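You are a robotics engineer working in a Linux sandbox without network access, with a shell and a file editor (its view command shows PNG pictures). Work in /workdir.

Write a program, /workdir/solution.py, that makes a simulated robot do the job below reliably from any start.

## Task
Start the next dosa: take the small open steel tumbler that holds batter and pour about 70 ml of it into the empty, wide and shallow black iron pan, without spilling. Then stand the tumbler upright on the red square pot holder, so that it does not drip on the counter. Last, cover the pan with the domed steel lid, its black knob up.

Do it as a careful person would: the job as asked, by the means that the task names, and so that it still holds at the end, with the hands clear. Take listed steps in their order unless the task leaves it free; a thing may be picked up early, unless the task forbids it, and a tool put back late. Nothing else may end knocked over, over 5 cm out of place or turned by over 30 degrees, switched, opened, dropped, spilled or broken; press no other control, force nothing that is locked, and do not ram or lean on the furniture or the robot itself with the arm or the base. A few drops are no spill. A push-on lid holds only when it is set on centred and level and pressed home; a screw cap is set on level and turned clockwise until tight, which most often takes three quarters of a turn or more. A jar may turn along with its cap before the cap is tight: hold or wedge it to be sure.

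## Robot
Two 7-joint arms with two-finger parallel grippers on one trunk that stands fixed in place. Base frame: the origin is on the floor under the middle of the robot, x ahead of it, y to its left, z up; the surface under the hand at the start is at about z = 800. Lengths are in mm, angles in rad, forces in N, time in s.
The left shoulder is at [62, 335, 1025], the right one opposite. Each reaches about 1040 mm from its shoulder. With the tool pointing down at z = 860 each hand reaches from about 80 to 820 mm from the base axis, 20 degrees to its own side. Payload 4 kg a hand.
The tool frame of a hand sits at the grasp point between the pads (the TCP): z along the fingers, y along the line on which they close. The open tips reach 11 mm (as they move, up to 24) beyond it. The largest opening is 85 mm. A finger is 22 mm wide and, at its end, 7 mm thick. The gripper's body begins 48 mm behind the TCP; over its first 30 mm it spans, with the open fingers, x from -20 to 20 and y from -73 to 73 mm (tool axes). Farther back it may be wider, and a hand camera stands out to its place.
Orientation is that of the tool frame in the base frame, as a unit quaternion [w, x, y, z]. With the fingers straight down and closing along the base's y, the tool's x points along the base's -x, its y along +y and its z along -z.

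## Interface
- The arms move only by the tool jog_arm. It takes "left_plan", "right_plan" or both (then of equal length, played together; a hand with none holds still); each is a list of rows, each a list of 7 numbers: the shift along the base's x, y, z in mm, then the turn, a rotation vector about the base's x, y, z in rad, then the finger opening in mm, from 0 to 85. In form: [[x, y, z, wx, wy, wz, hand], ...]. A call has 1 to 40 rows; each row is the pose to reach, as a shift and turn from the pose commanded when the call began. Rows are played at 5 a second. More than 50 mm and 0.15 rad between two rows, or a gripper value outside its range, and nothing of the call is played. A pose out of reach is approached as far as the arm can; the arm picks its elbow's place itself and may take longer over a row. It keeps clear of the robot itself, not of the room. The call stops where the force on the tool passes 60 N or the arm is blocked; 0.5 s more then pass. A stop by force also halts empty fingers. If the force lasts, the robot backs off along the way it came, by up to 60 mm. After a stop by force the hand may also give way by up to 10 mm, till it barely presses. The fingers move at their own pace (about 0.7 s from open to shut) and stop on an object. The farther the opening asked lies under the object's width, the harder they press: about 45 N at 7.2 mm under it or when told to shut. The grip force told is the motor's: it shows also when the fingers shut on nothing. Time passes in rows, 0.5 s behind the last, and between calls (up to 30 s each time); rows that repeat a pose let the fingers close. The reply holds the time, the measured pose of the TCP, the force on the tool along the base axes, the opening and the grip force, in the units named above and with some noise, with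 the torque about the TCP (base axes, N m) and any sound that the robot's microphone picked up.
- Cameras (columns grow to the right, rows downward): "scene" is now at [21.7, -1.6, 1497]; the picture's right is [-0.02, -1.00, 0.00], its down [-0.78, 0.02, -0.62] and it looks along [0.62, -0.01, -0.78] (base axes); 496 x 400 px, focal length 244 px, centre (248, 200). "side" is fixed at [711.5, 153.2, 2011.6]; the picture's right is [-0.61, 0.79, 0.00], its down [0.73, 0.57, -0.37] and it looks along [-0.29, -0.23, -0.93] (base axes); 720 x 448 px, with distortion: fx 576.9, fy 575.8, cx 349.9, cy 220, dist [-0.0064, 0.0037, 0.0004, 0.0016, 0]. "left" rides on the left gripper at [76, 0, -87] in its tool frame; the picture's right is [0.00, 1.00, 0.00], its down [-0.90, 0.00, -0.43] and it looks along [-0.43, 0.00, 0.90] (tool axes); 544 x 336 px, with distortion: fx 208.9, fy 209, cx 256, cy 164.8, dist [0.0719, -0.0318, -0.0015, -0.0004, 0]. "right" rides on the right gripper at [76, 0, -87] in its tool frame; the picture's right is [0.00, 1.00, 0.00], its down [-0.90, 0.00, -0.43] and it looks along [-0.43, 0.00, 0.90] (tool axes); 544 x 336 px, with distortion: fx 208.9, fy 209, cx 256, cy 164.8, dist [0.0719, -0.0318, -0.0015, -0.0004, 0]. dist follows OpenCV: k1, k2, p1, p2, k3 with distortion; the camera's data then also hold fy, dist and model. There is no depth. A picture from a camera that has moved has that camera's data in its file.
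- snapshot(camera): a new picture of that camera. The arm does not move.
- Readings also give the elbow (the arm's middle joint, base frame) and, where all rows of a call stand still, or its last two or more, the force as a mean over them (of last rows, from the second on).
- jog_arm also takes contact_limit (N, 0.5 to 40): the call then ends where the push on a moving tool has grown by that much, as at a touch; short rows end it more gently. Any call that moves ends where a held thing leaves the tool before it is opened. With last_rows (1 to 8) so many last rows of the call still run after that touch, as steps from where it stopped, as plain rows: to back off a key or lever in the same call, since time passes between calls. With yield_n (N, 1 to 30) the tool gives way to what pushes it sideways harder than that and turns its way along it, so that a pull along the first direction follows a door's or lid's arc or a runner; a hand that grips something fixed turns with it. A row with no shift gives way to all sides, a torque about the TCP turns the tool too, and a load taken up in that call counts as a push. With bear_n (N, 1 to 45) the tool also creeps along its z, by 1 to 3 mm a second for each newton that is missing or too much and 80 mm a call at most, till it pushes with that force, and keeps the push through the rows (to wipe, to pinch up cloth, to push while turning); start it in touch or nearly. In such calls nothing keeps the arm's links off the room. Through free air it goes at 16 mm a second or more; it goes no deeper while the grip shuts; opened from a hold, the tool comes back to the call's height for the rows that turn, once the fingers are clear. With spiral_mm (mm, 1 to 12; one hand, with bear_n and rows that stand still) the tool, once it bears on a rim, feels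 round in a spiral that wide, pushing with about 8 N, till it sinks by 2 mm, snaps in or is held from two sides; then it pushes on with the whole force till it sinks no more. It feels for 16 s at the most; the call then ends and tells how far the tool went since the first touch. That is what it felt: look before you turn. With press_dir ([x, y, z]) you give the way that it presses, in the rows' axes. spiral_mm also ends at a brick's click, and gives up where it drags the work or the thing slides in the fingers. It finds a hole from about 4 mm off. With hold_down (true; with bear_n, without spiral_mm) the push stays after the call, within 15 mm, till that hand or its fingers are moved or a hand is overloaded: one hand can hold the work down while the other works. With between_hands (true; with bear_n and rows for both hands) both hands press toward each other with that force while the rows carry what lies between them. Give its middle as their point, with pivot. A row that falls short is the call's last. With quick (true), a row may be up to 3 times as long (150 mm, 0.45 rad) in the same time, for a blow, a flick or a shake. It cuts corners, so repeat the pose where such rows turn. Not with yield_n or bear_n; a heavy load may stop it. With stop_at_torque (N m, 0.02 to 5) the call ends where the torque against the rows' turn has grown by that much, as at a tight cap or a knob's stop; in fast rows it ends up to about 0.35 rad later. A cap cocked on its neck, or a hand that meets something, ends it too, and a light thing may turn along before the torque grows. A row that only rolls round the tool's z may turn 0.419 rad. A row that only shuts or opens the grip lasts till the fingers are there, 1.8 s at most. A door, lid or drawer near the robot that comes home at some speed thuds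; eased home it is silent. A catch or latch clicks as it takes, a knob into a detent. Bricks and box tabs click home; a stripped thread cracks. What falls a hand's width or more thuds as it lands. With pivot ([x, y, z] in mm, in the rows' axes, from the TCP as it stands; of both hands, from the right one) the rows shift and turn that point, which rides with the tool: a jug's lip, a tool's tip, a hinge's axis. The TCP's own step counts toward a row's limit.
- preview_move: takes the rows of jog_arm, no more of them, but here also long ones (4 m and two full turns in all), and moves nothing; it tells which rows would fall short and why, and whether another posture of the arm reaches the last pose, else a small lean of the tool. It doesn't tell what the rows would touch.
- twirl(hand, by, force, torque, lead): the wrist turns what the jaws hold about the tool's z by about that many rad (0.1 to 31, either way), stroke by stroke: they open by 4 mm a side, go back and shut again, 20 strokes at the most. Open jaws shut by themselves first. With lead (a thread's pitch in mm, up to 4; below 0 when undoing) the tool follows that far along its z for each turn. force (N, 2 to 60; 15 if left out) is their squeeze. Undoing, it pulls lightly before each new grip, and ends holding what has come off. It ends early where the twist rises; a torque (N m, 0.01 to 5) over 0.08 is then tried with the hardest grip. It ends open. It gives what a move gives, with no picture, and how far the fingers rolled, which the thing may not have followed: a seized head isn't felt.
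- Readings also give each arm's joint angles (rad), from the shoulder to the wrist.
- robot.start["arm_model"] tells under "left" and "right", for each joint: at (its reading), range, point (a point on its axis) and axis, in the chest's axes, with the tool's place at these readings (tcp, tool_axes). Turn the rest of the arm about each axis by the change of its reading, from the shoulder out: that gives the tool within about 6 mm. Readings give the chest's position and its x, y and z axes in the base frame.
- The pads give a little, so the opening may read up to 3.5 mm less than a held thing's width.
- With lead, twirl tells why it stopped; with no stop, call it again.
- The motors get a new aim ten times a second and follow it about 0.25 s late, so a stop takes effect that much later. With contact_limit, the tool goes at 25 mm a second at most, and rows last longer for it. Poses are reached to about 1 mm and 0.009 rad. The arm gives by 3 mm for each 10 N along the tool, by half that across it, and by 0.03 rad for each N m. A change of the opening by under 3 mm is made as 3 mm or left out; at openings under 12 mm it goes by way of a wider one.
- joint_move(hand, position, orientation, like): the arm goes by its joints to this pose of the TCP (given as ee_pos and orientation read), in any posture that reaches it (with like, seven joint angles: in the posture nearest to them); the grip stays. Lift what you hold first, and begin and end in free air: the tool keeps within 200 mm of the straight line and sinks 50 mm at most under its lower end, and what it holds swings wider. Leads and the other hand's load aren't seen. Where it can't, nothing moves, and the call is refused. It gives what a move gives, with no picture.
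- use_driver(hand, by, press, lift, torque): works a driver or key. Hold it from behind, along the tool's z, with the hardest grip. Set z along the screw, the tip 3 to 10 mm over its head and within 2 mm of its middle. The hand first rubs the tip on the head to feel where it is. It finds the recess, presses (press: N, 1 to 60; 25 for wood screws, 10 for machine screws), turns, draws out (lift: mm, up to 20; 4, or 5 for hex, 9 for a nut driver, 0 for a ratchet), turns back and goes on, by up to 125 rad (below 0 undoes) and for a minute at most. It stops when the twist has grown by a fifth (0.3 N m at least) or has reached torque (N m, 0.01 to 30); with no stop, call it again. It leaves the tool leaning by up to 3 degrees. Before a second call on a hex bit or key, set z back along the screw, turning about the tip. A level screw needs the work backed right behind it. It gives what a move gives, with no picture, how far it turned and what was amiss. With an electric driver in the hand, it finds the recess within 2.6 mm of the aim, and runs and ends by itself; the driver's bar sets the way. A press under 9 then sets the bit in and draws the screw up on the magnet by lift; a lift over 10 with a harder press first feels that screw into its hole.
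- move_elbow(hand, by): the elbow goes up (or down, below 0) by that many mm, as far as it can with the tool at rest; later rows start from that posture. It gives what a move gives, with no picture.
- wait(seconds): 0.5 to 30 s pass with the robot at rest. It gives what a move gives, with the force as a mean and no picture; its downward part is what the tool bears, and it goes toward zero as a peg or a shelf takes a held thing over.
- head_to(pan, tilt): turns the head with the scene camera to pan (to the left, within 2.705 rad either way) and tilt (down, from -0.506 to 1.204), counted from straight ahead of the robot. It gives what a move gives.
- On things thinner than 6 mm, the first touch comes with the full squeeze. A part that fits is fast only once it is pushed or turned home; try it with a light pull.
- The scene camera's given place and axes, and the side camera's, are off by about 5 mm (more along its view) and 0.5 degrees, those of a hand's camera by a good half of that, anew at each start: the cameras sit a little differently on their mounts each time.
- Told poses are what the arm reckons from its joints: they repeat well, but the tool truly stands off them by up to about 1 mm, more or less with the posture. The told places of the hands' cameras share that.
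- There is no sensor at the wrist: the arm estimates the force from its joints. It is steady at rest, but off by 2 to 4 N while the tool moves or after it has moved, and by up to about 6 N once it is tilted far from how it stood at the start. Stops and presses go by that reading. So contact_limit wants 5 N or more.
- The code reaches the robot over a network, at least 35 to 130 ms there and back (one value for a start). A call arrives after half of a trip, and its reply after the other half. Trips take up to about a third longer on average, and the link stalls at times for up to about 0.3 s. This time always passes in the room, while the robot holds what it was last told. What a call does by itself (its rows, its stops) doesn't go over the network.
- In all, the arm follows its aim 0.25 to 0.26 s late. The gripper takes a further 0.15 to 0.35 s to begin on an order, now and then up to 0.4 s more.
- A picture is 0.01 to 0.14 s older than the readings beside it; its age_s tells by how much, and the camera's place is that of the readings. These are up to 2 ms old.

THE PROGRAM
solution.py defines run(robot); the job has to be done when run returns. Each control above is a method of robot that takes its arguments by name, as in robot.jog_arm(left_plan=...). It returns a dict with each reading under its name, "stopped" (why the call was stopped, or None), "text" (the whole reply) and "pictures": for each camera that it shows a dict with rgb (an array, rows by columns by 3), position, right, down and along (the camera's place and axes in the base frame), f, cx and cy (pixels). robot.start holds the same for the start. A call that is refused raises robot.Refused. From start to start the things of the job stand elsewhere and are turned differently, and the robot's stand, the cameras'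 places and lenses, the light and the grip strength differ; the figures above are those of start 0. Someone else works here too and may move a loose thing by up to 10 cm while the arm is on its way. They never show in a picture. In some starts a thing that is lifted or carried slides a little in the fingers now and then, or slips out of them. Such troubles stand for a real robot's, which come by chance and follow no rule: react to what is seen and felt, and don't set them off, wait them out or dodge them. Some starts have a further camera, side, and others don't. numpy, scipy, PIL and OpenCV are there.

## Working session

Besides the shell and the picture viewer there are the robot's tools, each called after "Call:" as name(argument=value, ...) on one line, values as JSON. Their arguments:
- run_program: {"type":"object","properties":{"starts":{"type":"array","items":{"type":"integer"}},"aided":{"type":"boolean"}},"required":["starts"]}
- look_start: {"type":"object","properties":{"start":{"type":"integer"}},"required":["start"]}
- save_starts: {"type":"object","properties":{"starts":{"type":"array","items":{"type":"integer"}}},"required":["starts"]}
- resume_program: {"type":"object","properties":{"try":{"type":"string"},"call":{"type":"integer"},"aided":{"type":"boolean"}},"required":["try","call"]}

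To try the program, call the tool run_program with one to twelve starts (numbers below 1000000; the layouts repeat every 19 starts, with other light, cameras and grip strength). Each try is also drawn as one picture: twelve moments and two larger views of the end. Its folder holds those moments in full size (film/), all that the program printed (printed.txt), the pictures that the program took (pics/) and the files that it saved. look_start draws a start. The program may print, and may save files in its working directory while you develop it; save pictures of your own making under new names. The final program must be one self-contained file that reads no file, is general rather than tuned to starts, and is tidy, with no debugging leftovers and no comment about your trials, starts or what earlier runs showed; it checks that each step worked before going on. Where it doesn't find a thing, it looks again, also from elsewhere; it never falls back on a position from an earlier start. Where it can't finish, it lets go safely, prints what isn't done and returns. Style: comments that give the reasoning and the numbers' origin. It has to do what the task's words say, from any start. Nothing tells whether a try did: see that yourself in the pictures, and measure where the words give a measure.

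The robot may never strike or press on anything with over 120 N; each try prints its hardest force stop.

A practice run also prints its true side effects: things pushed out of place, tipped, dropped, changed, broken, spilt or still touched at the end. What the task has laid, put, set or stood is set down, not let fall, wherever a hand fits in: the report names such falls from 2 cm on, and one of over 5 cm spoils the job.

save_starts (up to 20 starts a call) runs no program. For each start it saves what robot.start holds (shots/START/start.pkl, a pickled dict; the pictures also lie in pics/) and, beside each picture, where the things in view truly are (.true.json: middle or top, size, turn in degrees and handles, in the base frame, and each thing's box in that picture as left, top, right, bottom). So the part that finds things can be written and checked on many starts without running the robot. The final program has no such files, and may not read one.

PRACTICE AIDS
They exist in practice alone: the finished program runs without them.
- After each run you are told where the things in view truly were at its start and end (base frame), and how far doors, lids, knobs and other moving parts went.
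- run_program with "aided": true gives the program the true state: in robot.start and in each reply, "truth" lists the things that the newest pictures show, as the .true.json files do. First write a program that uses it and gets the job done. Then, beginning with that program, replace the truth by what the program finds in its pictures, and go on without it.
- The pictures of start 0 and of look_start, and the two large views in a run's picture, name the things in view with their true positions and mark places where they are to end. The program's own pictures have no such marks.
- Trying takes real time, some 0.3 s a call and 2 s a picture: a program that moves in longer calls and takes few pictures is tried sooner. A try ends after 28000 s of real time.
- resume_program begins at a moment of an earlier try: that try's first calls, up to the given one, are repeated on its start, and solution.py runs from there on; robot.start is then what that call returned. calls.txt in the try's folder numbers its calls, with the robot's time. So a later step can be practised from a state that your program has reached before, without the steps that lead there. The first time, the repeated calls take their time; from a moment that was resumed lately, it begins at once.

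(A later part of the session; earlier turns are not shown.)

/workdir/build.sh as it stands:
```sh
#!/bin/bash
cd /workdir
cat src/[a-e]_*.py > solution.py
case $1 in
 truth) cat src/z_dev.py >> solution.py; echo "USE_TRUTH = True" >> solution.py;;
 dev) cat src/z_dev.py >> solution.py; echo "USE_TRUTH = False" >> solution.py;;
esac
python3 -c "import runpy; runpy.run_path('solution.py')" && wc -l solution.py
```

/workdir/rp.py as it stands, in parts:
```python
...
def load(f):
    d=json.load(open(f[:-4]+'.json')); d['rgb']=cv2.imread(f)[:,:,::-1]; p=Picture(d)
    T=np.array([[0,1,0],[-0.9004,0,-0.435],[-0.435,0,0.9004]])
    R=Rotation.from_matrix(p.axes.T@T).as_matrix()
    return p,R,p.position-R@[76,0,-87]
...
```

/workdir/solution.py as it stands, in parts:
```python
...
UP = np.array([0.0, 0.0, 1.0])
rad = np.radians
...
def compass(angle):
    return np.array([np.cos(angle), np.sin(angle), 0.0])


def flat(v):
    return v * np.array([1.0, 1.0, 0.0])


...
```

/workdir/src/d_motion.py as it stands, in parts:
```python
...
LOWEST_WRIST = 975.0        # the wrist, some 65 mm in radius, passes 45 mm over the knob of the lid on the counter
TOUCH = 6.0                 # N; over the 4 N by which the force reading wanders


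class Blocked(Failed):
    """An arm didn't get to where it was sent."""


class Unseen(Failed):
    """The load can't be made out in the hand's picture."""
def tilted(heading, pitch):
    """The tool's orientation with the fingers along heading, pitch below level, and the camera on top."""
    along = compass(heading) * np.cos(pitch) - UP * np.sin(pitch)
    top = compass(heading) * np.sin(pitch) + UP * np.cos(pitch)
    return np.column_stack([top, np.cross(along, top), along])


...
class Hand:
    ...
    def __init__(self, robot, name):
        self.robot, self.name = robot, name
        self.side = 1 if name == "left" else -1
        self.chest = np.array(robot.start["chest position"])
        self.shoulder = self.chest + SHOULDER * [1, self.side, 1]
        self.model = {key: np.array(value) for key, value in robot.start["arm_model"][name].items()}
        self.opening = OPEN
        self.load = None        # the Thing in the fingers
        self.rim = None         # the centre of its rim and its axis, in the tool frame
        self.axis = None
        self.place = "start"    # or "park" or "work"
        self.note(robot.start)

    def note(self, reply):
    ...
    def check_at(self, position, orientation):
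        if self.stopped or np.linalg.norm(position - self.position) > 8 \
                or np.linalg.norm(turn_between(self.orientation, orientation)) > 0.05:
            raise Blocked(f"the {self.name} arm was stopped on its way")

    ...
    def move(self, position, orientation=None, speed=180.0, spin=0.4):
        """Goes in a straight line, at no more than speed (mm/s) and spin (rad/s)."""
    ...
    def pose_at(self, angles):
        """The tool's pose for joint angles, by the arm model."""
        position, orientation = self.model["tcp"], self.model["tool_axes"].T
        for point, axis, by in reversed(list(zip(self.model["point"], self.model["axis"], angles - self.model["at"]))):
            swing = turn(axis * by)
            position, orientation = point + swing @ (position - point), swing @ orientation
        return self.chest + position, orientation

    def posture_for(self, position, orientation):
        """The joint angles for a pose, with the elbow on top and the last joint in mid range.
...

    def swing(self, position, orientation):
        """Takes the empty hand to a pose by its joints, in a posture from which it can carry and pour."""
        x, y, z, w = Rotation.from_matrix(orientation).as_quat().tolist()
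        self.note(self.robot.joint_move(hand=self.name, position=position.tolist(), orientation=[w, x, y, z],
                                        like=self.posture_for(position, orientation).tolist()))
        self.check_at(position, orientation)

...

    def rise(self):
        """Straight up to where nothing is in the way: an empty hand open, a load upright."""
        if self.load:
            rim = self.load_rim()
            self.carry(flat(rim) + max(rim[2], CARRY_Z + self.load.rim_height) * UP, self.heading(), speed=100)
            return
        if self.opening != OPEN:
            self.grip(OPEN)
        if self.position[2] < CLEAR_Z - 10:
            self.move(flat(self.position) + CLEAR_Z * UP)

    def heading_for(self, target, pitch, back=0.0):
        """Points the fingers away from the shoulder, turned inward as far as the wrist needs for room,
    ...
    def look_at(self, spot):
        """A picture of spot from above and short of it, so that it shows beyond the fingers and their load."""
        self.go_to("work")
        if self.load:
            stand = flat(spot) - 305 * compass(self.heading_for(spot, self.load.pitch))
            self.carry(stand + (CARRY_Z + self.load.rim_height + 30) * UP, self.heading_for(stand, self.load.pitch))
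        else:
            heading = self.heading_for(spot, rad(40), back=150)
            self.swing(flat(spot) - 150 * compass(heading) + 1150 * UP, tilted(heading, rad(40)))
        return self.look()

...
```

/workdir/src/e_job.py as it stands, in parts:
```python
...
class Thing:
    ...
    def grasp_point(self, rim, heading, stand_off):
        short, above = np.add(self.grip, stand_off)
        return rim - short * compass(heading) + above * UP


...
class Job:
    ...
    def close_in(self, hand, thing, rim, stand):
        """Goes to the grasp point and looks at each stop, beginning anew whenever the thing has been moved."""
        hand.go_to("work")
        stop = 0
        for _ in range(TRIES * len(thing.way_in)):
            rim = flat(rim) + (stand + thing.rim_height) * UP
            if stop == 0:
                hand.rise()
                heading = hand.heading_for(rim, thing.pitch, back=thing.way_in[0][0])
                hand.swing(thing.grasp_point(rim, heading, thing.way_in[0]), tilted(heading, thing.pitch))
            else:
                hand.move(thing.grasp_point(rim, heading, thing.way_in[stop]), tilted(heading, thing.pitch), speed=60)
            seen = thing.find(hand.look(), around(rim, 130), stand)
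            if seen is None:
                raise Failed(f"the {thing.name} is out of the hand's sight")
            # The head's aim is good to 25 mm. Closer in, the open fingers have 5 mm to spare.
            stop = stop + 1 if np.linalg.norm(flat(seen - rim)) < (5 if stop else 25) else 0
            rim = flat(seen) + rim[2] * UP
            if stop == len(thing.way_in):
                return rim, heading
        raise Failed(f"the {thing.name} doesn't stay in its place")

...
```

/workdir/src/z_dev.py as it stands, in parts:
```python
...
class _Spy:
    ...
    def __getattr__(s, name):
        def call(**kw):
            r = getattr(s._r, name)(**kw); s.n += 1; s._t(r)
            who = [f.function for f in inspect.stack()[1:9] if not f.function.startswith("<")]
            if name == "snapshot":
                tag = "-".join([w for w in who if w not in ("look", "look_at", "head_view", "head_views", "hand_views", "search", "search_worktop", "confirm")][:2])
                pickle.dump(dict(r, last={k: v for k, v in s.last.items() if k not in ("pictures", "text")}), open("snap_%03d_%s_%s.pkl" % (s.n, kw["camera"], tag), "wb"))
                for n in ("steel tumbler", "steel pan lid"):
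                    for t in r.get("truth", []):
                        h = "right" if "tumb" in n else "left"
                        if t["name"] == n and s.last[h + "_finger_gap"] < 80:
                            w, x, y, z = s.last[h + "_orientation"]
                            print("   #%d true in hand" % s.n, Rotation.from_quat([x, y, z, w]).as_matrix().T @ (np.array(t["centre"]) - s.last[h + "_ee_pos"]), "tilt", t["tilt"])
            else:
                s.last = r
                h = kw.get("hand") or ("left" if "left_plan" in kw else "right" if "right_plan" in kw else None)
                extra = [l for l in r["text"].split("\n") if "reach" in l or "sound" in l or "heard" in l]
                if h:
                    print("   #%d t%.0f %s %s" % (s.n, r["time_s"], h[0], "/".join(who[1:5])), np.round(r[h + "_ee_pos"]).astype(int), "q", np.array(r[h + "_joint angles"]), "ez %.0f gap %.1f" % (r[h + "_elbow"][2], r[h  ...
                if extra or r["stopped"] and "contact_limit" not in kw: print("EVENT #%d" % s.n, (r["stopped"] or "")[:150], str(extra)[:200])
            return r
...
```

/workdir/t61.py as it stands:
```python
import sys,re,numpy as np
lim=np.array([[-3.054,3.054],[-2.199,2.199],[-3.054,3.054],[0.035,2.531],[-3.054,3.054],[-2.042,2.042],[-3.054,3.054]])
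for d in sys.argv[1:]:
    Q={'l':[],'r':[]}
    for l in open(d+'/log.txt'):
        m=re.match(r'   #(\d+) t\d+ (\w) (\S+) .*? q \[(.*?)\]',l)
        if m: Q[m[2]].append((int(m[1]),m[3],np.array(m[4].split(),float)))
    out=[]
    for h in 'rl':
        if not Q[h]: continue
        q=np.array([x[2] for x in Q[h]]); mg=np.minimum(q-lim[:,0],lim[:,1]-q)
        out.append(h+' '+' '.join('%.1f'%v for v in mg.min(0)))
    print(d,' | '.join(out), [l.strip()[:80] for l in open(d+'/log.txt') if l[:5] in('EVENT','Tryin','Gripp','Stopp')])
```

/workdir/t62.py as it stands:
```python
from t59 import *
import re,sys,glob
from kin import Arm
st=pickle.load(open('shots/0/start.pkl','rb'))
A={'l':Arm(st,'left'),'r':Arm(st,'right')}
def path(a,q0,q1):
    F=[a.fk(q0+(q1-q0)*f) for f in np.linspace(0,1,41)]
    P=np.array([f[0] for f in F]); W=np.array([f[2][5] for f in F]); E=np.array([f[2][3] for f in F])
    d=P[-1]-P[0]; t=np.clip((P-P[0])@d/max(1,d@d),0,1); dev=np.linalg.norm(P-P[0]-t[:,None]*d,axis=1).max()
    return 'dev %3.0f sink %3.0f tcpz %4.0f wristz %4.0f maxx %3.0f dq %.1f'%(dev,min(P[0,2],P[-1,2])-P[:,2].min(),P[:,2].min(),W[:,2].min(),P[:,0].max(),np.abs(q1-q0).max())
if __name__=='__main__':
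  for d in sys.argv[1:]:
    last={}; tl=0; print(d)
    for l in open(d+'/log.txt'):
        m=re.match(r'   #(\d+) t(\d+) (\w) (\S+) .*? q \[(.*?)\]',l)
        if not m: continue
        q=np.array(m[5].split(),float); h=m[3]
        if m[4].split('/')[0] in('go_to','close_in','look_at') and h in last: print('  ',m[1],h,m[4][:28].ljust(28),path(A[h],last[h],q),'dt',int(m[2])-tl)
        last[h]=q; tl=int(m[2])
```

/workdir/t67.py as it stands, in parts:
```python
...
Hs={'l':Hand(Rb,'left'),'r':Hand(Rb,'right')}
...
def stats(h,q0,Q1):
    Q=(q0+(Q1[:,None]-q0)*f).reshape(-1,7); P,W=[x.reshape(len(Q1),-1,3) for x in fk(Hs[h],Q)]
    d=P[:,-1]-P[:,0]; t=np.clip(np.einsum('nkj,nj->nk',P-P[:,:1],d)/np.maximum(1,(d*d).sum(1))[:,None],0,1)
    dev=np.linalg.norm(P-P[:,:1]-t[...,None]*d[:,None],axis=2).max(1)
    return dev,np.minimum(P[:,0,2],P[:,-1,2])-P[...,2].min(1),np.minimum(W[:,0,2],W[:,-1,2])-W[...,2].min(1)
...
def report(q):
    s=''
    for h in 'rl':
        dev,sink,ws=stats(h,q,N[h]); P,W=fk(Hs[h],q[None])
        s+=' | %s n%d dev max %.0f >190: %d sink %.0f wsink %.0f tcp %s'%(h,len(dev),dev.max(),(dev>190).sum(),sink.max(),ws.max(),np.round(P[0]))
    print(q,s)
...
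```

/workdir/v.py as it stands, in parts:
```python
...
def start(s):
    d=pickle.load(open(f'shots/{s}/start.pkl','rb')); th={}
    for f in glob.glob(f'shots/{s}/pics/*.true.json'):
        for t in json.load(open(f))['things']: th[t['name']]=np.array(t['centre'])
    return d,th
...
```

```bash
cd /workdir && cat > t68.py <<'E'
from t67 import *
for q in ([0,-.3,0,2.2,1.1,-.3,-.7],[.1,-.3,0,2.2,1.1,-.3,-.7],[.1,-.3,0,2.1,1.1,-.2,-.7],[.2,-.3,0,2.1,1.2,-.2,-.7],[.2,-.3,0,2.2,1.1,-.3,-.7],[.2,-.3,0,2.1,1.0,-.3,-.7]):
    q=np.array(q); report(q); p,R=Hs['r'].pose_at(q); print('    along',R[:,2],'top',R[:,0],'park dev',stats('r',q,np.array([[-.8,-.2,0,1.4,0,1.25,0]]))[0])
P=np.array([-.8,-.2,0,1.4,0,1.25,0]); print(Hs['r'].pose_at(P)[0],Hs['l'].pose_at(P)[0])
for f_ in sorted(glob.glob('shots/*/start.pkl'))[:40]:
    s=pickle.load(open(f_,'rb'))
    print(f_[6:-10],[np.round(np.ravel(stats(h[0],P,np.array([s[h+'_joint angles']])))).tolist() for h in('left','right')],np.round(s['chest position']),end='; ')
E
OMP_NUM_THREADS=1 python3 t68.py
```

```text
[ 0.  -0.3  0.   2.2  1.1 -0.3 -0.7]  | r n69 dev max 165 >190: 0 sink 2 wsink 0 tcp [ 526. -248. 1268.] | l n59 dev max 134 >190: 0 sink 26 wsink 12 tcp [ 526.  247. 1269.]
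    along [ 0.95  0.26 -0.18] top [0.08 0.36 0.93] park dev [119.34]
[ 0.1 -0.3  0.   2.2  1.1 -0.3 -0.7]  | r n69 dev max 161 >190: 0 sink 2 wsink 0 tcp [ 516. -201. 1268.] | l n59 dev max 135 >190: 0 sink 26 wsink 12 tcp [ 516.  201. 1269.]
    along [ 0.92  0.36 -0.18] top [0.04 0.37 0.93] park dev [129.15]
[ 0.1 -0.3  0.   2.1  1.1 -0.2 -0.7]  | r n69 dev max 156 >190: 0 sink 4 wsink 0 tcp [ 536. -226. 1313.] | l n59 dev max 129 >190: 0 sink 12 wsink 6 tcp [ 535.  226. 1313.]
    along [ 0.95  0.27 -0.13] top [0.02 0.38 0.92] park dev [121.13]
[ 0.2 -0.3  0.   2.1  1.2 -0.2 -0.7]  | r n69 dev max 148 >190: 0 sink 5 wsink 0 tcp [ 521. -177. 1308.] | l n59 dev max 140 >190: 0 sink 13 wsink 6 tcp [ 521.  177. 1308.]
    along [ 0.91  0.37 -0.15] top [-0.04  0.47  0.88] park dev [134.84]
[ 0.2 -0.3  0.   2.2  1.1 -0.3 -0.7]  | r n69 dev max 157 >190: 0 sink 2 wsink 0 tcp [ 501. -157. 1268.] | l n59 dev max 145 >190: 0 sink 26 wsink 12 tcp [ 501.  156. 1269.]
    along [ 0.88  0.45 -0.18] top [0.01 0.37 0.93] park dev [140.02]
[ 0.2 -0.3  0.   2.1  1.  -0.3 -0.7]  | r n69 dev max 150 >190: 0 sink 2 wsink 0 tcp [ 516. -158. 1336.] | l n59 dev max 145 >190: 0 sink 14 wsink 6 tcp [ 516.  158. 1336.]
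    along [ 0.9   0.44 -0.06] top [-0.06  0.26  0.96] park dev [139.85]
[ 344.43 -620.92 1312.54] [ 344.5   620.72 1312.73]
0 [[103.0, 0.0, 0.0], [82.0, 0.0, 0.0]] [   0.   -0. 1025.]; 1 [[62.0, 0.0, 0.0], [115.0, 0.0, 0.0]] [   0.    0. 1025.]; 10 [[93.0, 0.0, 0.0], [107.0, 0.0, 0.0]] [  -0.    0. 1025.]; 11 [[80.0, 1.0, 1.0], [88.0, 0.0, 0.0]] [  -0.   -0. 1025.]; 12 [[90.0, 0.0, 0.0], [104.0, 0.0, 0.0]] [   0.   -0. 1025.]; 13 [[94.0, 0.0, 0.0], [105.0, 0.0, 0.0]] [   0.    0. 1025.]; 14 [[97.0, 0.0, 0.0], [95.0, 0.0, 0.0]] [   0.   -0. 1025.]; 15 [[93.0, 0.0, 0.0], [95.0, 0.0, 0.0]] [   0.    0. 1025.]; 16 [[93.0, 0.0, 0.0], [85.0, 0.0, 0.0]] [  -0.    0. 1025.]; 17 [[62.0, 0.0, 0.0], [103.0, 0.0, 0.0]] [   0.   -0. 1025.]; 18 [[97.0, 0.0, 0.0], [104.0, 0.0, 0.0]] [  -0.   -0. 1025.]; 19 [[103.0, 0.0, 0.0], [84.0, 0.0, 0.0]] [   0.   -0. 1025.]; 2 [[107.0, 0.0, 0.0], [83.0, 5.0, 6.0]] [  -0.   -0. 1025.]; 20 [[91.0, 0.0, 0.0], [115.0, 0.0, 0.0]] [   0.    0. 1025.]; 21 [[108.0, 0.0, 0.0], [40.0, 0.0, 0.0]] [   0.    0. 1025.]; 22 [[99.0, 0.0, 0.0], [94.0, 0.0, 0.0]] [   0.   -0. 1025.]; 23 [[101.0, 0.0, 0.0], [97.0, 0.0, 0.0]] [  -0.    0. 1025.]; 24 [[88.0, 18.0, 19.0], [116.0, 0.0, 0.0]] [   0.   -0. 1025.]; 25 [[109.0, 0.0, 0.0], [82.0, 0.0, 0.0]] [   0.    0. 1025.]; 26 [[104.0, 0.0, 0.0], [93.0, 0.0, 0.0]] [  -0.    0. 1025.]; 27 [[102.0, 0.0, 0.0], [93.0, 0.0, 0.0]] [  -0.   -0. 1025.]; 28 [[96.0, 0.0, 0.0], [89.0, 0.0, 0.0]] [  -0.   -0. 1025.]; 29 [[96.0, 0.0, 0.0], [106.0, 0.0, 0.0]] [   0.    0. 1025.]; 3 [[96.0, 0.0, 0.0], [99.0, 0.0, 0.0]] [   0.    0. 1025.]; 30 [[97.0, 0.0, 0.0], [106.0, 0.0, 0.0]] [   0.    0. 1025.]; 31 [[89.0, 0.0, 0.0], [112.0, 0.0, 0.0]] [  -0.    0. 1025.]; 32 [[94.0, 0.0, 0.0], [95.0, 0.0, 0.0]] [   0.   -0. 1025.]; 33 [[93.0, 0.0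, 0.0], [96.0, 0.0, 0.0]] [  -0.    0. 1025.]; 34 [[66.0, 0.0, 0.0], [110.0, 0.0, 0.0]] [   0.   -0. 1025.]; 35 [[99.0, 0.0, 0.0], [81.0, 0.0, 0.0]] [   0.    0. 1025.]; 36 [[69.0, 0.0, 0.0], [113.0, 0.0, 0.0]] [  -0.   -0. 1025.]; 37 [[89.0, 0.0, 0.0], [95.0, 0.0, 0.0]] [  -0.    0. 1025.]; 4 [[94.0, 0.0, 0.0], [92.0, 0.0, 0.0]] [   0.   -0. 1025.]; 5 [[81.0, 0.0, 0.0], [111.0, 0.0, 0.0]] [  -0.   -0. 1025.]; 6 [[102.0, 0.0, 0.0], [79.0, 1.0, 2.0]] [   0.   -0. 1025.]; 7 [[97.0, 0.0, 0.0], [96.0, 0.0, 0.0]] [  -0.   -0. 1025.]; 8 [[101.0, 0.0, 0.0], [90.0, 0.0, 0.0]] [  -0.   -0. 1025.]; 9 [[104.0, 0.0, 0.0], [78.0, 1.0, 2.0]] [  -0.    0. 1025.]; 
```

```bash
cd /workdir && python3 - <<'E'
p='src/d_motion.py'; s=open(p).read()
a=s.index('    def swing(self'); b=s.index('    def rise(self')
s=s[:a]+'''    def swing(self, angles):
        """Takes the empty hand by its joints to the pose and posture that these angles give."""
        position, orientation = self.pose_at(angles)
        x, y, z, w = Rotation.from_matrix(orientation).as_quat().tolist()
        self.note(self.robot.joint_move(hand=self.name, position=position.tolist(), orientation=[w, x, y, z],
                                        like=angles.tolist()))
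        self.check_at(position, orientation)

    def go_to(self, place):
        """Parks the empty hand, or makes it ready to work."""
        if place == self.place:
            return
        self.rise()
        if "work" in (place, self.place):
            self.swing(MIDWAY)
        if place == "park":
            self.swing(PARKED)
        self.place = place

'''+s[b:]
s=s.replace('''by which the force reading wanders
''','''by which the force reading wanders

# Joint angles, alike for both arms. Parked, a hand is out to its own side, clear of the other arm and the head's view.
# Midway it is high ahead of its shoulder. By the arm model, a direct swing from there to its park or to any place
# of work keeps within 165 mm of the straight line, so joint_move needs no detour.
PARKED = np.array([-0.8, -0.2, 0.0, 1.4, 0.0, 1.25, 0.0])
MIDWAY = np.array([0.1, -0.3, 0.0, 2.2, 1.1, -0.3, -0.7])
''')
s=s.replace('''self.swing(flat(spot) - 150 * compass(heading) + 1150 * UP, tilted(heading, rad(40)))''','''self.swing(self.posture_for(flat(spot) - 150 * compass(heading) + 1150 * UP, tilted(heading, rad(40))))''')
open(p,'w').write(s)
p='src/e_job.py'; s=open(p).read()
old='''                heading = hand.heading_for(rim, thing.pitch, back=thing.way_in[0][0])
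                hand.swing(thing.grasp_point(rim, heading, thing.way_in[0]), tilted(heading, thing.pitch))
            else:
                hand.move(thing.grasp_point(rim, heading, thing.way_in[stop]), tilted(heading, thing.pitch), speed=60)
'''
new='''                heading = hand.heading_for(rim, thing.pitch, back=thing.way_in[0][0])
                facing = tilted(heading, thing.pitch)
                hand.swing(hand.posture_for(thing.grasp_point(rim, heading, thing.way_in[0]), facing))
            else:
                hand.move(thing.grasp_point(rim, heading, thing.way_in[stop]), facing, speed=60)
'''
assert old in s
s=s.replace(old,new); open(p,'w').write(s)
E
./build.sh && awk 'length>120' solution.py; grep -n "swing(" solution.py; ./build.sh dev
```

```text
1094 solution.py
598:    def swing(self, angles):
612:            self.swing(MIDWAY)
614:            self.swing(PARKED)
662:            self.swing(self.posture_for(flat(spot) - 150 * compass(heading) + 1150 * UP, tilted(heading, rad(40))))
859:                hand.swing(hand.posture_for(thing.grasp_point(rim, heading, thing.way_in[0]), facing))
1184 solution.py
```

Call:
run_program(starts=[177,178,179,180,181,183], aided=true)

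```text
start 177: the program ran to its end; ended at 219 s after 117 calls; force stops 0; side effects: none; picture: runs/042_start177/film.png
truly, at the start (base frame, mm): steel tumbler middle [354.0, -15.0, 848.0], turned -4.0 degrees; iron dosa pan middle [829.0, -79.0, 954.0], turned -101.0 degrees; pot holder middle [329.0, 291.0, 806.0], turned 2.0 degrees; steel pan lid middle [348.0, -304.0, 832.0], turned -8.0 degrees; middle burner knob middle [638.0, 157.0, 881.0], turned to 0.0 degrees (shut 0.0, open 170.0)
truly, at the end (base frame, mm): steel tumbler middle [327.0, 268.0, 858.0], turned -13.0 degrees; iron dosa pan middle [829.0, -79.0, 954.0], turned -101.0 degrees; pot holder middle [330.0, 292.0, 806.0], turned 2.0 degrees; steel pan lid middle [832.0, -80.0, 993.0], turned 29.0 degrees
truly, parts that move: middle burner knob turns from 0 (shut) to 170 (open) degrees: 0 at the start, 0 to 0 on the way, 0 at the end; right burner knob turns from 0 (shut) to 170 (open) degrees: 0 at the start, 0 to 0 on the way, 0 at the end; left pot cupboard door turns from 0 (shut) to 108 (open) degrees: 0 at the start, 0 to 0 on the way, 0 at the end; left burner knob turns from 0 (shut) to 170 (open) degrees: 0 at the start, 0 to 0 on the way, 0 at the end; right pot cupboard door turns from 0 (shut) to 108 (open) degrees: 0 at the start, 0 to 0 on the way, 0 at the end
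Poured about 70 ml.
Done: the batter is poured, the tumbler stands on the pot holder and the pan is covered.

start 178: the program ran to its end; ended at 213 s after 119 calls; force stops 0; side effects: none; picture: runs/042_start178/film.png
truly, at the start (base frame, mm): steel tumbler middle [333.0, 92.0, 848.0], turned -2.0 degrees; iron dosa pan middle [779.0, -129.0, 954.0], turned -101.0 degrees; pot holder middle [426.0, 302.0, 806.0], turned -88.0 degrees; steel pan lid middle [335.0, -320.0, 832.0], turned -95.0 degrees; right burner knob middle [588.0, -125.0, 881.0], turned to 0.0 degrees (shut 0.0, open 170.0); dinner plate middle [650.0, 78.0, 922.0], turned -90.0 degrees; ragi dosa middle [651.0, 81.0, 916.0], its own corners [[620.0, 171.0, 917.0], [557.0, 70.0, 911.0], [661.0, -13.0, 914.0], [745.0, 82.0, 916.0]], 100% lying open; left burner knob middle [588.0, 333.0, 881.0], turned to 0.0 degrees (shut 0.0, open 170.0)
truly, at the end (base frame, mm): steel tumbler middle [408.0, 291.0, 858.0], turned -39.0 degrees; iron dosa pan middle [779.0, -129.0, 954.0], turned -101.0 degrees; pot holder middle [426.0, 301.0, 806.0], turned -88.0 degrees; steel pan lid middle [779.0, -130.0, 993.0], turned -61.0 degrees; lid middle [690.0, -545.0, 1079.0], turned 180.0 degrees; paprika jar middle [690.0, -545.0, 1045.0], turned 180.0 degrees
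truly, parts that move: right burner knob turns from 0 (shut) to 170 (open) degrees: 0 at the start, 0 to 0 on the way, 0 at the end; left burner knob turns from 0 (shut) to 170 (open) degrees: 0 at the start, 0 to 0 on the way, 0 at the end; middle burner knob turns from 0 (shut) to 170 (open) degrees: 0 at the start, 0 to 0 on the way, 0 at the end; right pot cupboard door turns from 0 (shut) to 108 (open) degrees: 0 at the start, 0 to 0 on the way, 0 at the end
Poured about 70 ml.
Done: the batter is poured, the tumbler stands on the pot holder and the pan is covered.

start 179: the program ran to its end; ended at 218 s after 117 calls; force stops 0; side effects: none; picture: runs/042_start179/film.png
truly, at the start (base frame, mm): steel tumbler middle [380.0, 20.0, 848.0], turned -139.0 degrees; iron dosa pan middle [829.0, -129.0, 954.0], turned -101.0 degrees; pot holder middle [463.0, 373.0, 806.0], turned 141.0 degrees; steel pan lid middle [364.0, -360.0, 832.0], turned 159.0 degrees; dinner plate middle [699.0, 78.0, 922.0], turned -90.0 degrees; ragi dosa middle [701.0, 81.0, 916.0], its own corners [[670.0, 171.0, 917.0], [607.0, 70.0, 911.0], [711.0, -13.0, 914.0], [795.0, 82.0, 916.0]], 100% lying open
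truly, at the end (base frame, mm): steel tumbler middle [470.0, 377.0, 858.0], turned -171.0 degrees; iron dosa pan middle [829.0, -129.0, 954.0], turned -101.0 degrees; pot holder middle [463.0, 374.0, 806.0], turned 141.0 degrees; steel pan lid middle [830.0, -129.0, 993.0], turned -166.0 degrees
truly, parts that move: right burner knob turns from 0 (shut) to 170 (open) degrees: 0 at the start, 0 to 0 on the way, 0 at the end; middle burner knob turns from 0 (shut) to 170 (open) degrees: 0 at the start, 0 to 0 on the way, 0 at the end; left burner knob turns from 0 (shut) to 170 (open) degrees: 0 at the start, 0 to 0 on the way, 0 at the end; left pot cupboard door turns from 0 (shut) to 108 (open) degrees: 0 at the start, 0 to 0 on the way, 0 at the end; right pot cupboard door turns from 0 (shut) to 108 (open) degrees: 0 at the start, 0 to 0 on the way, 0 at the end
MOVED #15 steel tumbler [380.0, 20.0, 848.0] [383.0, 21.0, 848.0]
Poured about 70 ml.
Done: the batter is poured, the tumbler stands on the pot holder and the pan is covered.

start 180: the program ran to its end; ended at 238 s after 135 calls; force stops 0; side effects: none; picture: runs/042_start180/film.png
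truly, at the start (base frame, mm): steel tumbler middle [346.0, -61.0, 848.0], turned 20.0 degrees; iron dosa pan middle [829.0, -79.0, 954.0], turned -101.0 degrees; pot holder middle [352.0, 203.0, 806.0], turned 175.0 degrees; steel pan lid middle [356.0, -272.0, 832.0], turned -175.0 degrees; middle burner knob middle [638.0, 157.0, 881.0], turned to 0.0 degrees (shut 0.0, open 170.0); dinner plate middle [700.0, 128.0, 922.0], turned -90.0 degrees; ragi dosa middle [701.0, 130.0, 916.0], its own corners [[670.0, 221.0, 917.0], [607.0, 120.0, 911.0], [711.0, 37.0, 914.0], [795.0, 132.0, 916.0]], 100% lying open
truly, at the end (base frame, mm): steel tumbler middle [349.0, 213.0, 858.0], turned 12.0 degrees; iron dosa pan middle [829.0, -79.0, 954.0], turned -101.0 degrees; pot holder middle [352.0, 203.0, 806.0], turned 175.0 degrees; steel pan lid middle [830.0, -80.0, 993.0], turned -126.0 degrees
truly, parts that move: middle burner knob turns from 0 (shut) to 170 (open) degrees: 0 at the start, 0 to 0 on the way, 0 at the end; right burner knob turns from 0 (shut) to 170 (open) degrees: 0 at the start, 0 to 0 on the way, 0 at the end; left pot cupboard door turns from 0 (shut) to 108 (open) degrees: 0 at the start, 0 to 0 on the way, 0 at the end; left burner knob turns from 0 (shut) to 170 (open) degrees: 0 at the start, 0 to 0 on the way, 0 at the end; right pot cupboard door turns from 0 (shut) to 108 (open) degrees: 0 at the start, 0 to 0 on the way, 0 at the end
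Poured about 70 ml.
MOVED #114 steel pan lid [356.0, -272.0, 832.0] [353.0, -273.0, 832.0]
Done: the batter is poured, the tumbler stands on the pot holder and the pan is covered.

start 181: the program ran to its end; ended at 223 s after 117 calls; force stops 0; side effects: none; picture: runs/042_start181/film.png
truly, at the start (base frame, mm): steel tumbler middle [236.0, 47.0, 848.0], turned -164.0 degrees; iron dosa pan middle [779.0, -79.0, 954.0], turned -101.0 degrees; pot holder middle [316.0, 372.0, 806.0], turned -5.0 degrees; steel pan lid middle [336.0, -154.0, 832.0], turned -82.0 degrees; right burner knob middle [588.0, -75.0, 881.0], turned to 0.0 degrees (shut 0.0, open 170.0); dinner plate middle [650.0, 128.0, 922.0], turned -90.0 degrees; ragi dosa middle [651.0, 131.0, 916.0], its own corners [[620.0, 221.0, 917.0], [557.0, 120.0, 911.0], [661.0, 37.0, 914.0], [745.0, 132.0, 916.0]], 100% lying open; oil spoon middle [565.0, -300.0, 807.0], turned 82.0 degrees
truly, at the end (base frame, mm): steel tumbler middle [309.0, 361.0, 858.0], turned 147.0 degrees; iron dosa pan middle [779.0, -79.0, 954.0], turned -101.0 degrees; pot holder middle [316.0, 372.0, 806.0], turned -5.0 degrees; steel pan lid middle [780.0, -81.0, 993.0], turned -17.0 degrees; lid middle [690.0, -495.0, 1079.0], turned 180.0 degrees
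truly, parts that move: right burner knob turns from 0 (shut) to 170 (open) degrees: 0 at the start, 0 to 0 on the way, 0 at the end; middle burner knob turns from 0 (shut) to 170 (open) degrees: 0 at the start, 0 to 0 on the way, 0 at the end; left pot cupboard door turns from 0 (shut) to 108 (open) degrees: 0 at the start, 0 to 0 on the way, 0 at the end; left burner knob turns from 0 (shut) to 170 (open) degrees: 0 at the start, 0 to 0 on the way, 0 at the end
MOVED #15 steel tumbler [236.0, 47.0, 848.0] [239.0, 49.0, 848.0]
Poured about 70 ml.
MOVED #96 steel pan lid [336.0, -154.0, 832.0] [339.0, -155.0, 832.0]
Done: the batter is poured, the tumbler stands on the pot holder and the pan is covered.

start 183: the program ran to its end; ended at 215 s after 117 calls; force stops 0; side effects: none; picture: runs/042_start183/film.png
truly, at the start (base frame, mm): steel tumbler middle [284.0, 94.0, 848.0], turned -159.0 degrees; iron dosa pan middle [779.0, -29.0, 954.0], turned -101.0 degrees; pot holder middle [346.0, 288.0, 806.0], turned -18.0 degrees; steel pan lid middle [346.0, -107.0, 832.0], turned 178.0 degrees; right burner knob middle [588.0, -25.0, 881.0], turned to 0.0 degrees (shut 0.0, open 170.0); tongs middle [515.0, -325.0, 815.0], turned -87.0 degrees; oil spoon middle [565.0, -250.0, 807.0], turned 82.0 degrees
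truly, at the end (base frame, mm): steel tumbler middle [339.0, 263.0, 858.0], turned -172.0 degrees; iron dosa pan middle [779.0, -29.0, 954.0], turned -101.0 degrees; pot holder middle [346.0, 288.0, 806.0], turned -18.0 degrees; steel pan lid middle [780.0, -31.0, 993.0], turned -113.0 degrees
truly, parts that move: right burner knob turns from 0 (shut) to 170 (open) degrees: 0 at the start, 0 to 0 on the way, 0 at the end; middle burner knob turns from 0 (shut) to 170 (open) degrees: 0 at the start, 0 to 0 on the way, 0 at the end; left pot cupboard door turns from 0 (shut) to 108 (open) degrees: 0 at the start, 0 to 0 on the way, 0 at the end; left burner knob turns from 0 (shut) to 170 (open) degrees: 0 at the start, 0 to 0 on the way, 0 at the end
Poured about 67 ml.
MOVED #96 steel pan lid [346.0, -107.0, 832.0] [349.0, -108.0, 832.0]
Done: the batter is poured, the tumbler stands on the pot holder and the pan is covered.
```

```bash
cd /workdir && python3 t61.py runs/042_*; python3 t62.py runs/042_start177 runs/042_start180; grep -E "ml$|pour \[|Poured" runs/042_start180/log.txt | cut -c1-100; for d in runs/042_* runs/041_*; do echo $d $(grep "lid lean" $d/log.txt | cut -c1-90); done
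```

```text
runs/042_start177 r 2.2 1.2 2.7 0.2 1.0 0.6 2.1 | l 1.9 1.4 2.1 0.3 1.7 0.7 2.1 []
runs/042_start178 r 1.9 1.3 2.7 0.2 1.2 0.7 2.1 | l 1.9 1.4 1.6 0.3 2.0 0.8 2.4 []
runs/042_start179 r 1.9 1.2 2.8 0.2 1.2 0.7 2.0 | l 1.9 1.3 3.0 0.3 2.0 0.7 2.4 []
runs/042_start180 r 2.3 1.3 2.6 0.2 0.9 0.5 2.1 | l 2.1 1.3 2.4 0.3 1.7 0.8 2.0 []
runs/042_start181 r 1.7 1.3 2.7 0.2 1.0 0.6 2.1 | l 2.3 1.4 2.4 0.3 1.2 0.7 1.0 []
runs/042_start183 r 2.2 1.2 2.5 0.2 1.2 0.7 2.2 | l 2.2 1.4 2.4 0.3 1.0 0.7 0.8 []
runs/042_start177
   6 r go_to/close_in/grasp/take_tu dev 120 sink   0 tcpz 1276 wristz 1325 maxx 558 dq 1.5 dt 7
   7 r close_in/grasp/take_tumbler/ dev  91 sink   0 tcpz  996 wristz 1110 maxx 525 dq 1.1 dt 3
   85 r go_to/locate/take_lid/cover_ dev  62 sink   0 tcpz 1085 wristz 1228 maxx 519 dq 0.5 dt 2
   86 r go_to/locate/take_lid/cover_ dev 131 sink   0 tcpz 1276 wristz 1325 maxx 554 dq 1.6 dt 5
   89 l go_to/close_in/grasp/take_li dev 124 sink   0 tcpz 1269 wristz 1325 maxx 555 dq 1.5 dt 6
   90 l close_in/grasp/take_lid/cove dev  63 sink   0 tcpz 1046 wristz 1175 maxx 517 dq 1.1 dt 4
   114 l go_to/tumbler_still_stands/c dev  46 sink   0 tcpz 1145 wristz 1307 maxx 738 dq 0.8 dt 3
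   115 l go_to/tumbler_still_stands/c dev 135 sink   0 tcpz 1269 wristz 1325 maxx 554 dq 1.6 dt 6
runs/042_start180
   6 r go_to/close_in/grasp/take_tu dev 114 sink   0 tcpz 1268 wristz 1325 maxx 556 dq 1.5 dt 6
   7 r close_in/grasp/take_tumbler/ dev  92 sink   0 tcpz 1012 wristz 1125 maxx 537 dq 1.2 dt 4
   103 r go_to/locate/take_lid/cover_ dev  52 sink   0 tcpz 1118 wristz 1228 maxx 518 dq 0.8 dt 3
   104 r go_to/locate/take_lid/cover_ dev 124 sink   0 tcpz 1268 wristz 1325 maxx 555 dq 1.5 dt 6
   107 l go_to/close_in/grasp/take_li dev 120 sink   0 tcpz 1276 wristz 1325 maxx 555 dq 1.5 dt 6
   108 l close_in/grasp/take_lid/cove dev  56 sink   0 tcpz 1035 wristz 1175 maxx 521 dq 0.7 dt 3
   132 l go_to/tumbler_still_stands/c dev  20 sink   0 tcpz 1187 wristz 1325 maxx 707 dq 0.8 dt 3
   133 l go_to/tumbler_still_stands/c dev 114 sink   0 tcpz 1269 wristz 1325 maxx 556 dq 1.5 dt 5
   #1 t8 l go_to/locate/take_tumbler/pour [ 344  620 1313] q [-0.8 -0.2  0.   1.4  0.   1.2 -0. ] ez
   #2 t17 r go_to/locate/take_tumbler/pour [ 344 -621 1313] q [-0.7 -0.2  0.   1.4  0.   1.2 -0. ] e
   #7 t27 r close_in/grasp/take_tumbler/pour [ 359 -183 1000] q [-0.4  0.5  0.   2.1  2.2 -1.5 -0.5]
   #15 t38 r grip/grasp/take_tumbler/pour [348 -64 870] q [-0.1  0.8 -0.1  2.2  1.8 -1.  -0.1] ez 13
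   level_on_far_wall 125.1 ml
   #23 t52 r follow/move/approach/pour [ 819 -125 1070] q [ 0.3  0.6  0.1  1.5  0.7 -0.2 -0.7] ez 13
   #24 t53 r follow/move/approach/pour [ 818 -126 1045] q [ 0.4  0.6  0.2  1.6  0.7 -0.3 -0.7] ez 13
   level_on_far_wall 131.5 ml
   level_by_outline 127.3 ml
   pour [52.  66.6]
   #30 t63 r follow/move/steady/pour [ 814 -139 1041] q [ 0.5  0.7  0.1  1.3  0.9  0.5 -0.3] ez 1349
   #33 t73 r follow/move/steady/pour [ 814 -134 1029] q [ 0.6  0.8  0.2  1.1  0.9  0.8 -0.1] ez 1315
   #35 t74 r follow/move/steady/pour [ 815 -134 1030] q [ 0.6  0.8  0.1  1.1  0.9  0.8 -0.1] ez 1316
   #37 t76 r follow/move/steady/pour [ 815 -133 1029] q [ 0.6  0.8  0.1  1.1  0.9  0.8 -0.1] ez 1313
   #39 t77 r follow/move/steady/pour [ 814 -133 1030] q [ 0.6  0.8  0.1  1.1  0.9  0.8 -0.1] ez 1315
   #41 t79 r follow/move/steady/pour [ 815 -133 1029] q [ 0.6  0.8  0.2  1.1  0.9  0.8 -0.1] ez 1314
   level_on_far_wall 62.8 ml
   level_by_outline 64.0 ml
   pour [67.4 68.3]
   #48 t95 r follow/move/steady/pour [ 812 -141 1029] q [ 0.5  0.8  0.1  1.2  1.   0.7 -0.2] ez 1328
   #51 t99 r follow/move/steady/pour [ 812 -138 1029] q [ 0.6  0.8  0.1  1.1  1.   0.8 -0.1] ez 1315
   #53 t101 r follow/move/steady/pour [ 812 -140 1029] q [ 0.6  0.8  0.1  1.1  1.   0.8 -0.1] ez 131
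   #55 t102 r follow/move/steady/pour [ 812 -140 1029] q [ 0.6  0.8  0.1  1.1  1.   0.8 -0.1] ez 131
   #57 t103 r follow/move/steady/pour [ 811 -138 1029] q [ 0.6  0.8  0.1  1.1  1.   0.8 -0.1] ez 131
   #59 t105 r follow/move/steady/pour [ 812 -139 1029] q [ 0.6  0.8  0.1  1.1  1.   0.8 -0.1] ez 131
   level_on_far_wall 60.9 ml
   level_by_outline 64.3 ml
   pour [68.2 69.2]
   #66 t121 r follow/move/steady/pour [ 812 -141 1030] q [ 0.5  0.8  0.1  1.2  1.   0.7 -0.2] ez 132
   #69 t126 r follow/move/steady/pour [ 812 -139 1030] q [ 0.6  0.8  0.1  1.1  1.   0.8 -0.1] ez 131
   #71 t127 r follow/move/steady/pour [ 812 -138 1031] q [ 0.6  0.8  0.1  1.1  1.   0.8 -0.1] ez 131
   #73 t128 r follow/move/steady/pour [ 812 -140 1030] q [ 0.6  0.8  0.1  1.1  1.   0.8 -0.1] ez 131
   #75 t130 r follow/move/steady/pour [ 812 -140 1030] q [ 0.6  0.8  0.1  1.1  1.   0.8 -0.1] ez 131
   #77 t132 r follow/move/steady/pour [ 812 -139 1030] q [ 0.6  0.8  0.1  1.1  1.   0.8 -0.1] ez 131
   level_on_far_wall 56.6 ml
   level_by_outline 58.6 ml
Poured about 70 ml.
runs/042_start177 lid lean 1.4 share 0.96 true [(array([ 3., -1., 39.]), 2)]
runs/042_start178 lid lean 0.5 share 0.92 true [(array([ 0., -1., 39.]), 0)]
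runs/042_start179 lid lean 0.8 share 0.91 true [(array([ 1., 0., 39.]), 0)]
runs/042_start180 lid lean 0.5 share 0.88 true [(array([ 1., -1., 39.]), 0)]
runs/042_start181 lid lean 1.3 share 0.97 true [(array([ 1., -2., 39.]), 1)]
runs/042_start183 lid lean 1.3 share 0.91 true [(array([ 1., -2., 39.]), 1)]
runs/041_start163 lid lean 1.7 share 0.91 true [(array([ 3., -2., 39.]), 2)]
runs/041_start164 lid lean 1.2 share 0.94 true [(array([ 1., -1., 39.]), 1)]
runs/041_start165 lid lean 0.6 share 0.88 true [(array([ 0., -1., 39.]), 0)]
runs/041_start166 lid lean 0.5 share 0.91 true [(array([ 1., 0., 39.]), 1)]
runs/041_start167 lid lean 1.3 share 0.92 true [(array([ 1., -1., 39.]), 1)]
runs/041_start169 lid lean 0.9 share 0.88 true [(array([ 1., -1., 39.]), 1)]
runs/041_start170 lid lean 0.8 share 0.90 true [(array([-1., -1., 39.]), 1)]
runs/041_start171 lid lean 1.6 share 0.93 true [(array([ 2., -1., 39.]), 2)]
runs/041_start172 lid lean 0.5 share 0.96 true [(array([ 0., 1., 39.]), 1)]
runs/041_start174 lid lean 0.7 share 0.92 true [(array([ 1., -1., 39.]), 0)]
runs/041_start175 lid lean 2.3 share 0.97 true [(array([ 4., -2., 39.]), 2)]
runs/041_start176 lid lean 0.4 share 0.93 true [(array([ 1., 0., 39.]), 0)]
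```

```bash
cd /workdir && ./build.sh && cp solution.py old/final_v5.py && rm -rf old/src_v8 && cp -r src old/src_v8 && grep -nE "truth|open\(|pickle|start[0-9]|trial|debug" solution.py; tail -15 solution.py
```

```text
1094 solution.py
                print(f"The {hand.name} hand stays where it is, since {why}.")


def run(robot):
    job = Job(robot)
    steps = [(job.pour, "pouring 70 ml into the pan"), (job.stand_tumbler, "standing the tumbler on the pot holder"),
             (job.cover_pan, "covering the pan"), (job.clear_hands, "the last check")]
    for done, (step, _) in enumerate(steps):
        try:
            job.persist(step)
        except (Failed, robot.Refused) as why:
            print(f"Stopped, since {why}. Not done: {'; '.join(name for _, name in steps[done:])}.")
            job.let_go()
            return
    print("Done: the batter is poured, the tumbler stands on the pot holder and the pan is covered.")
```

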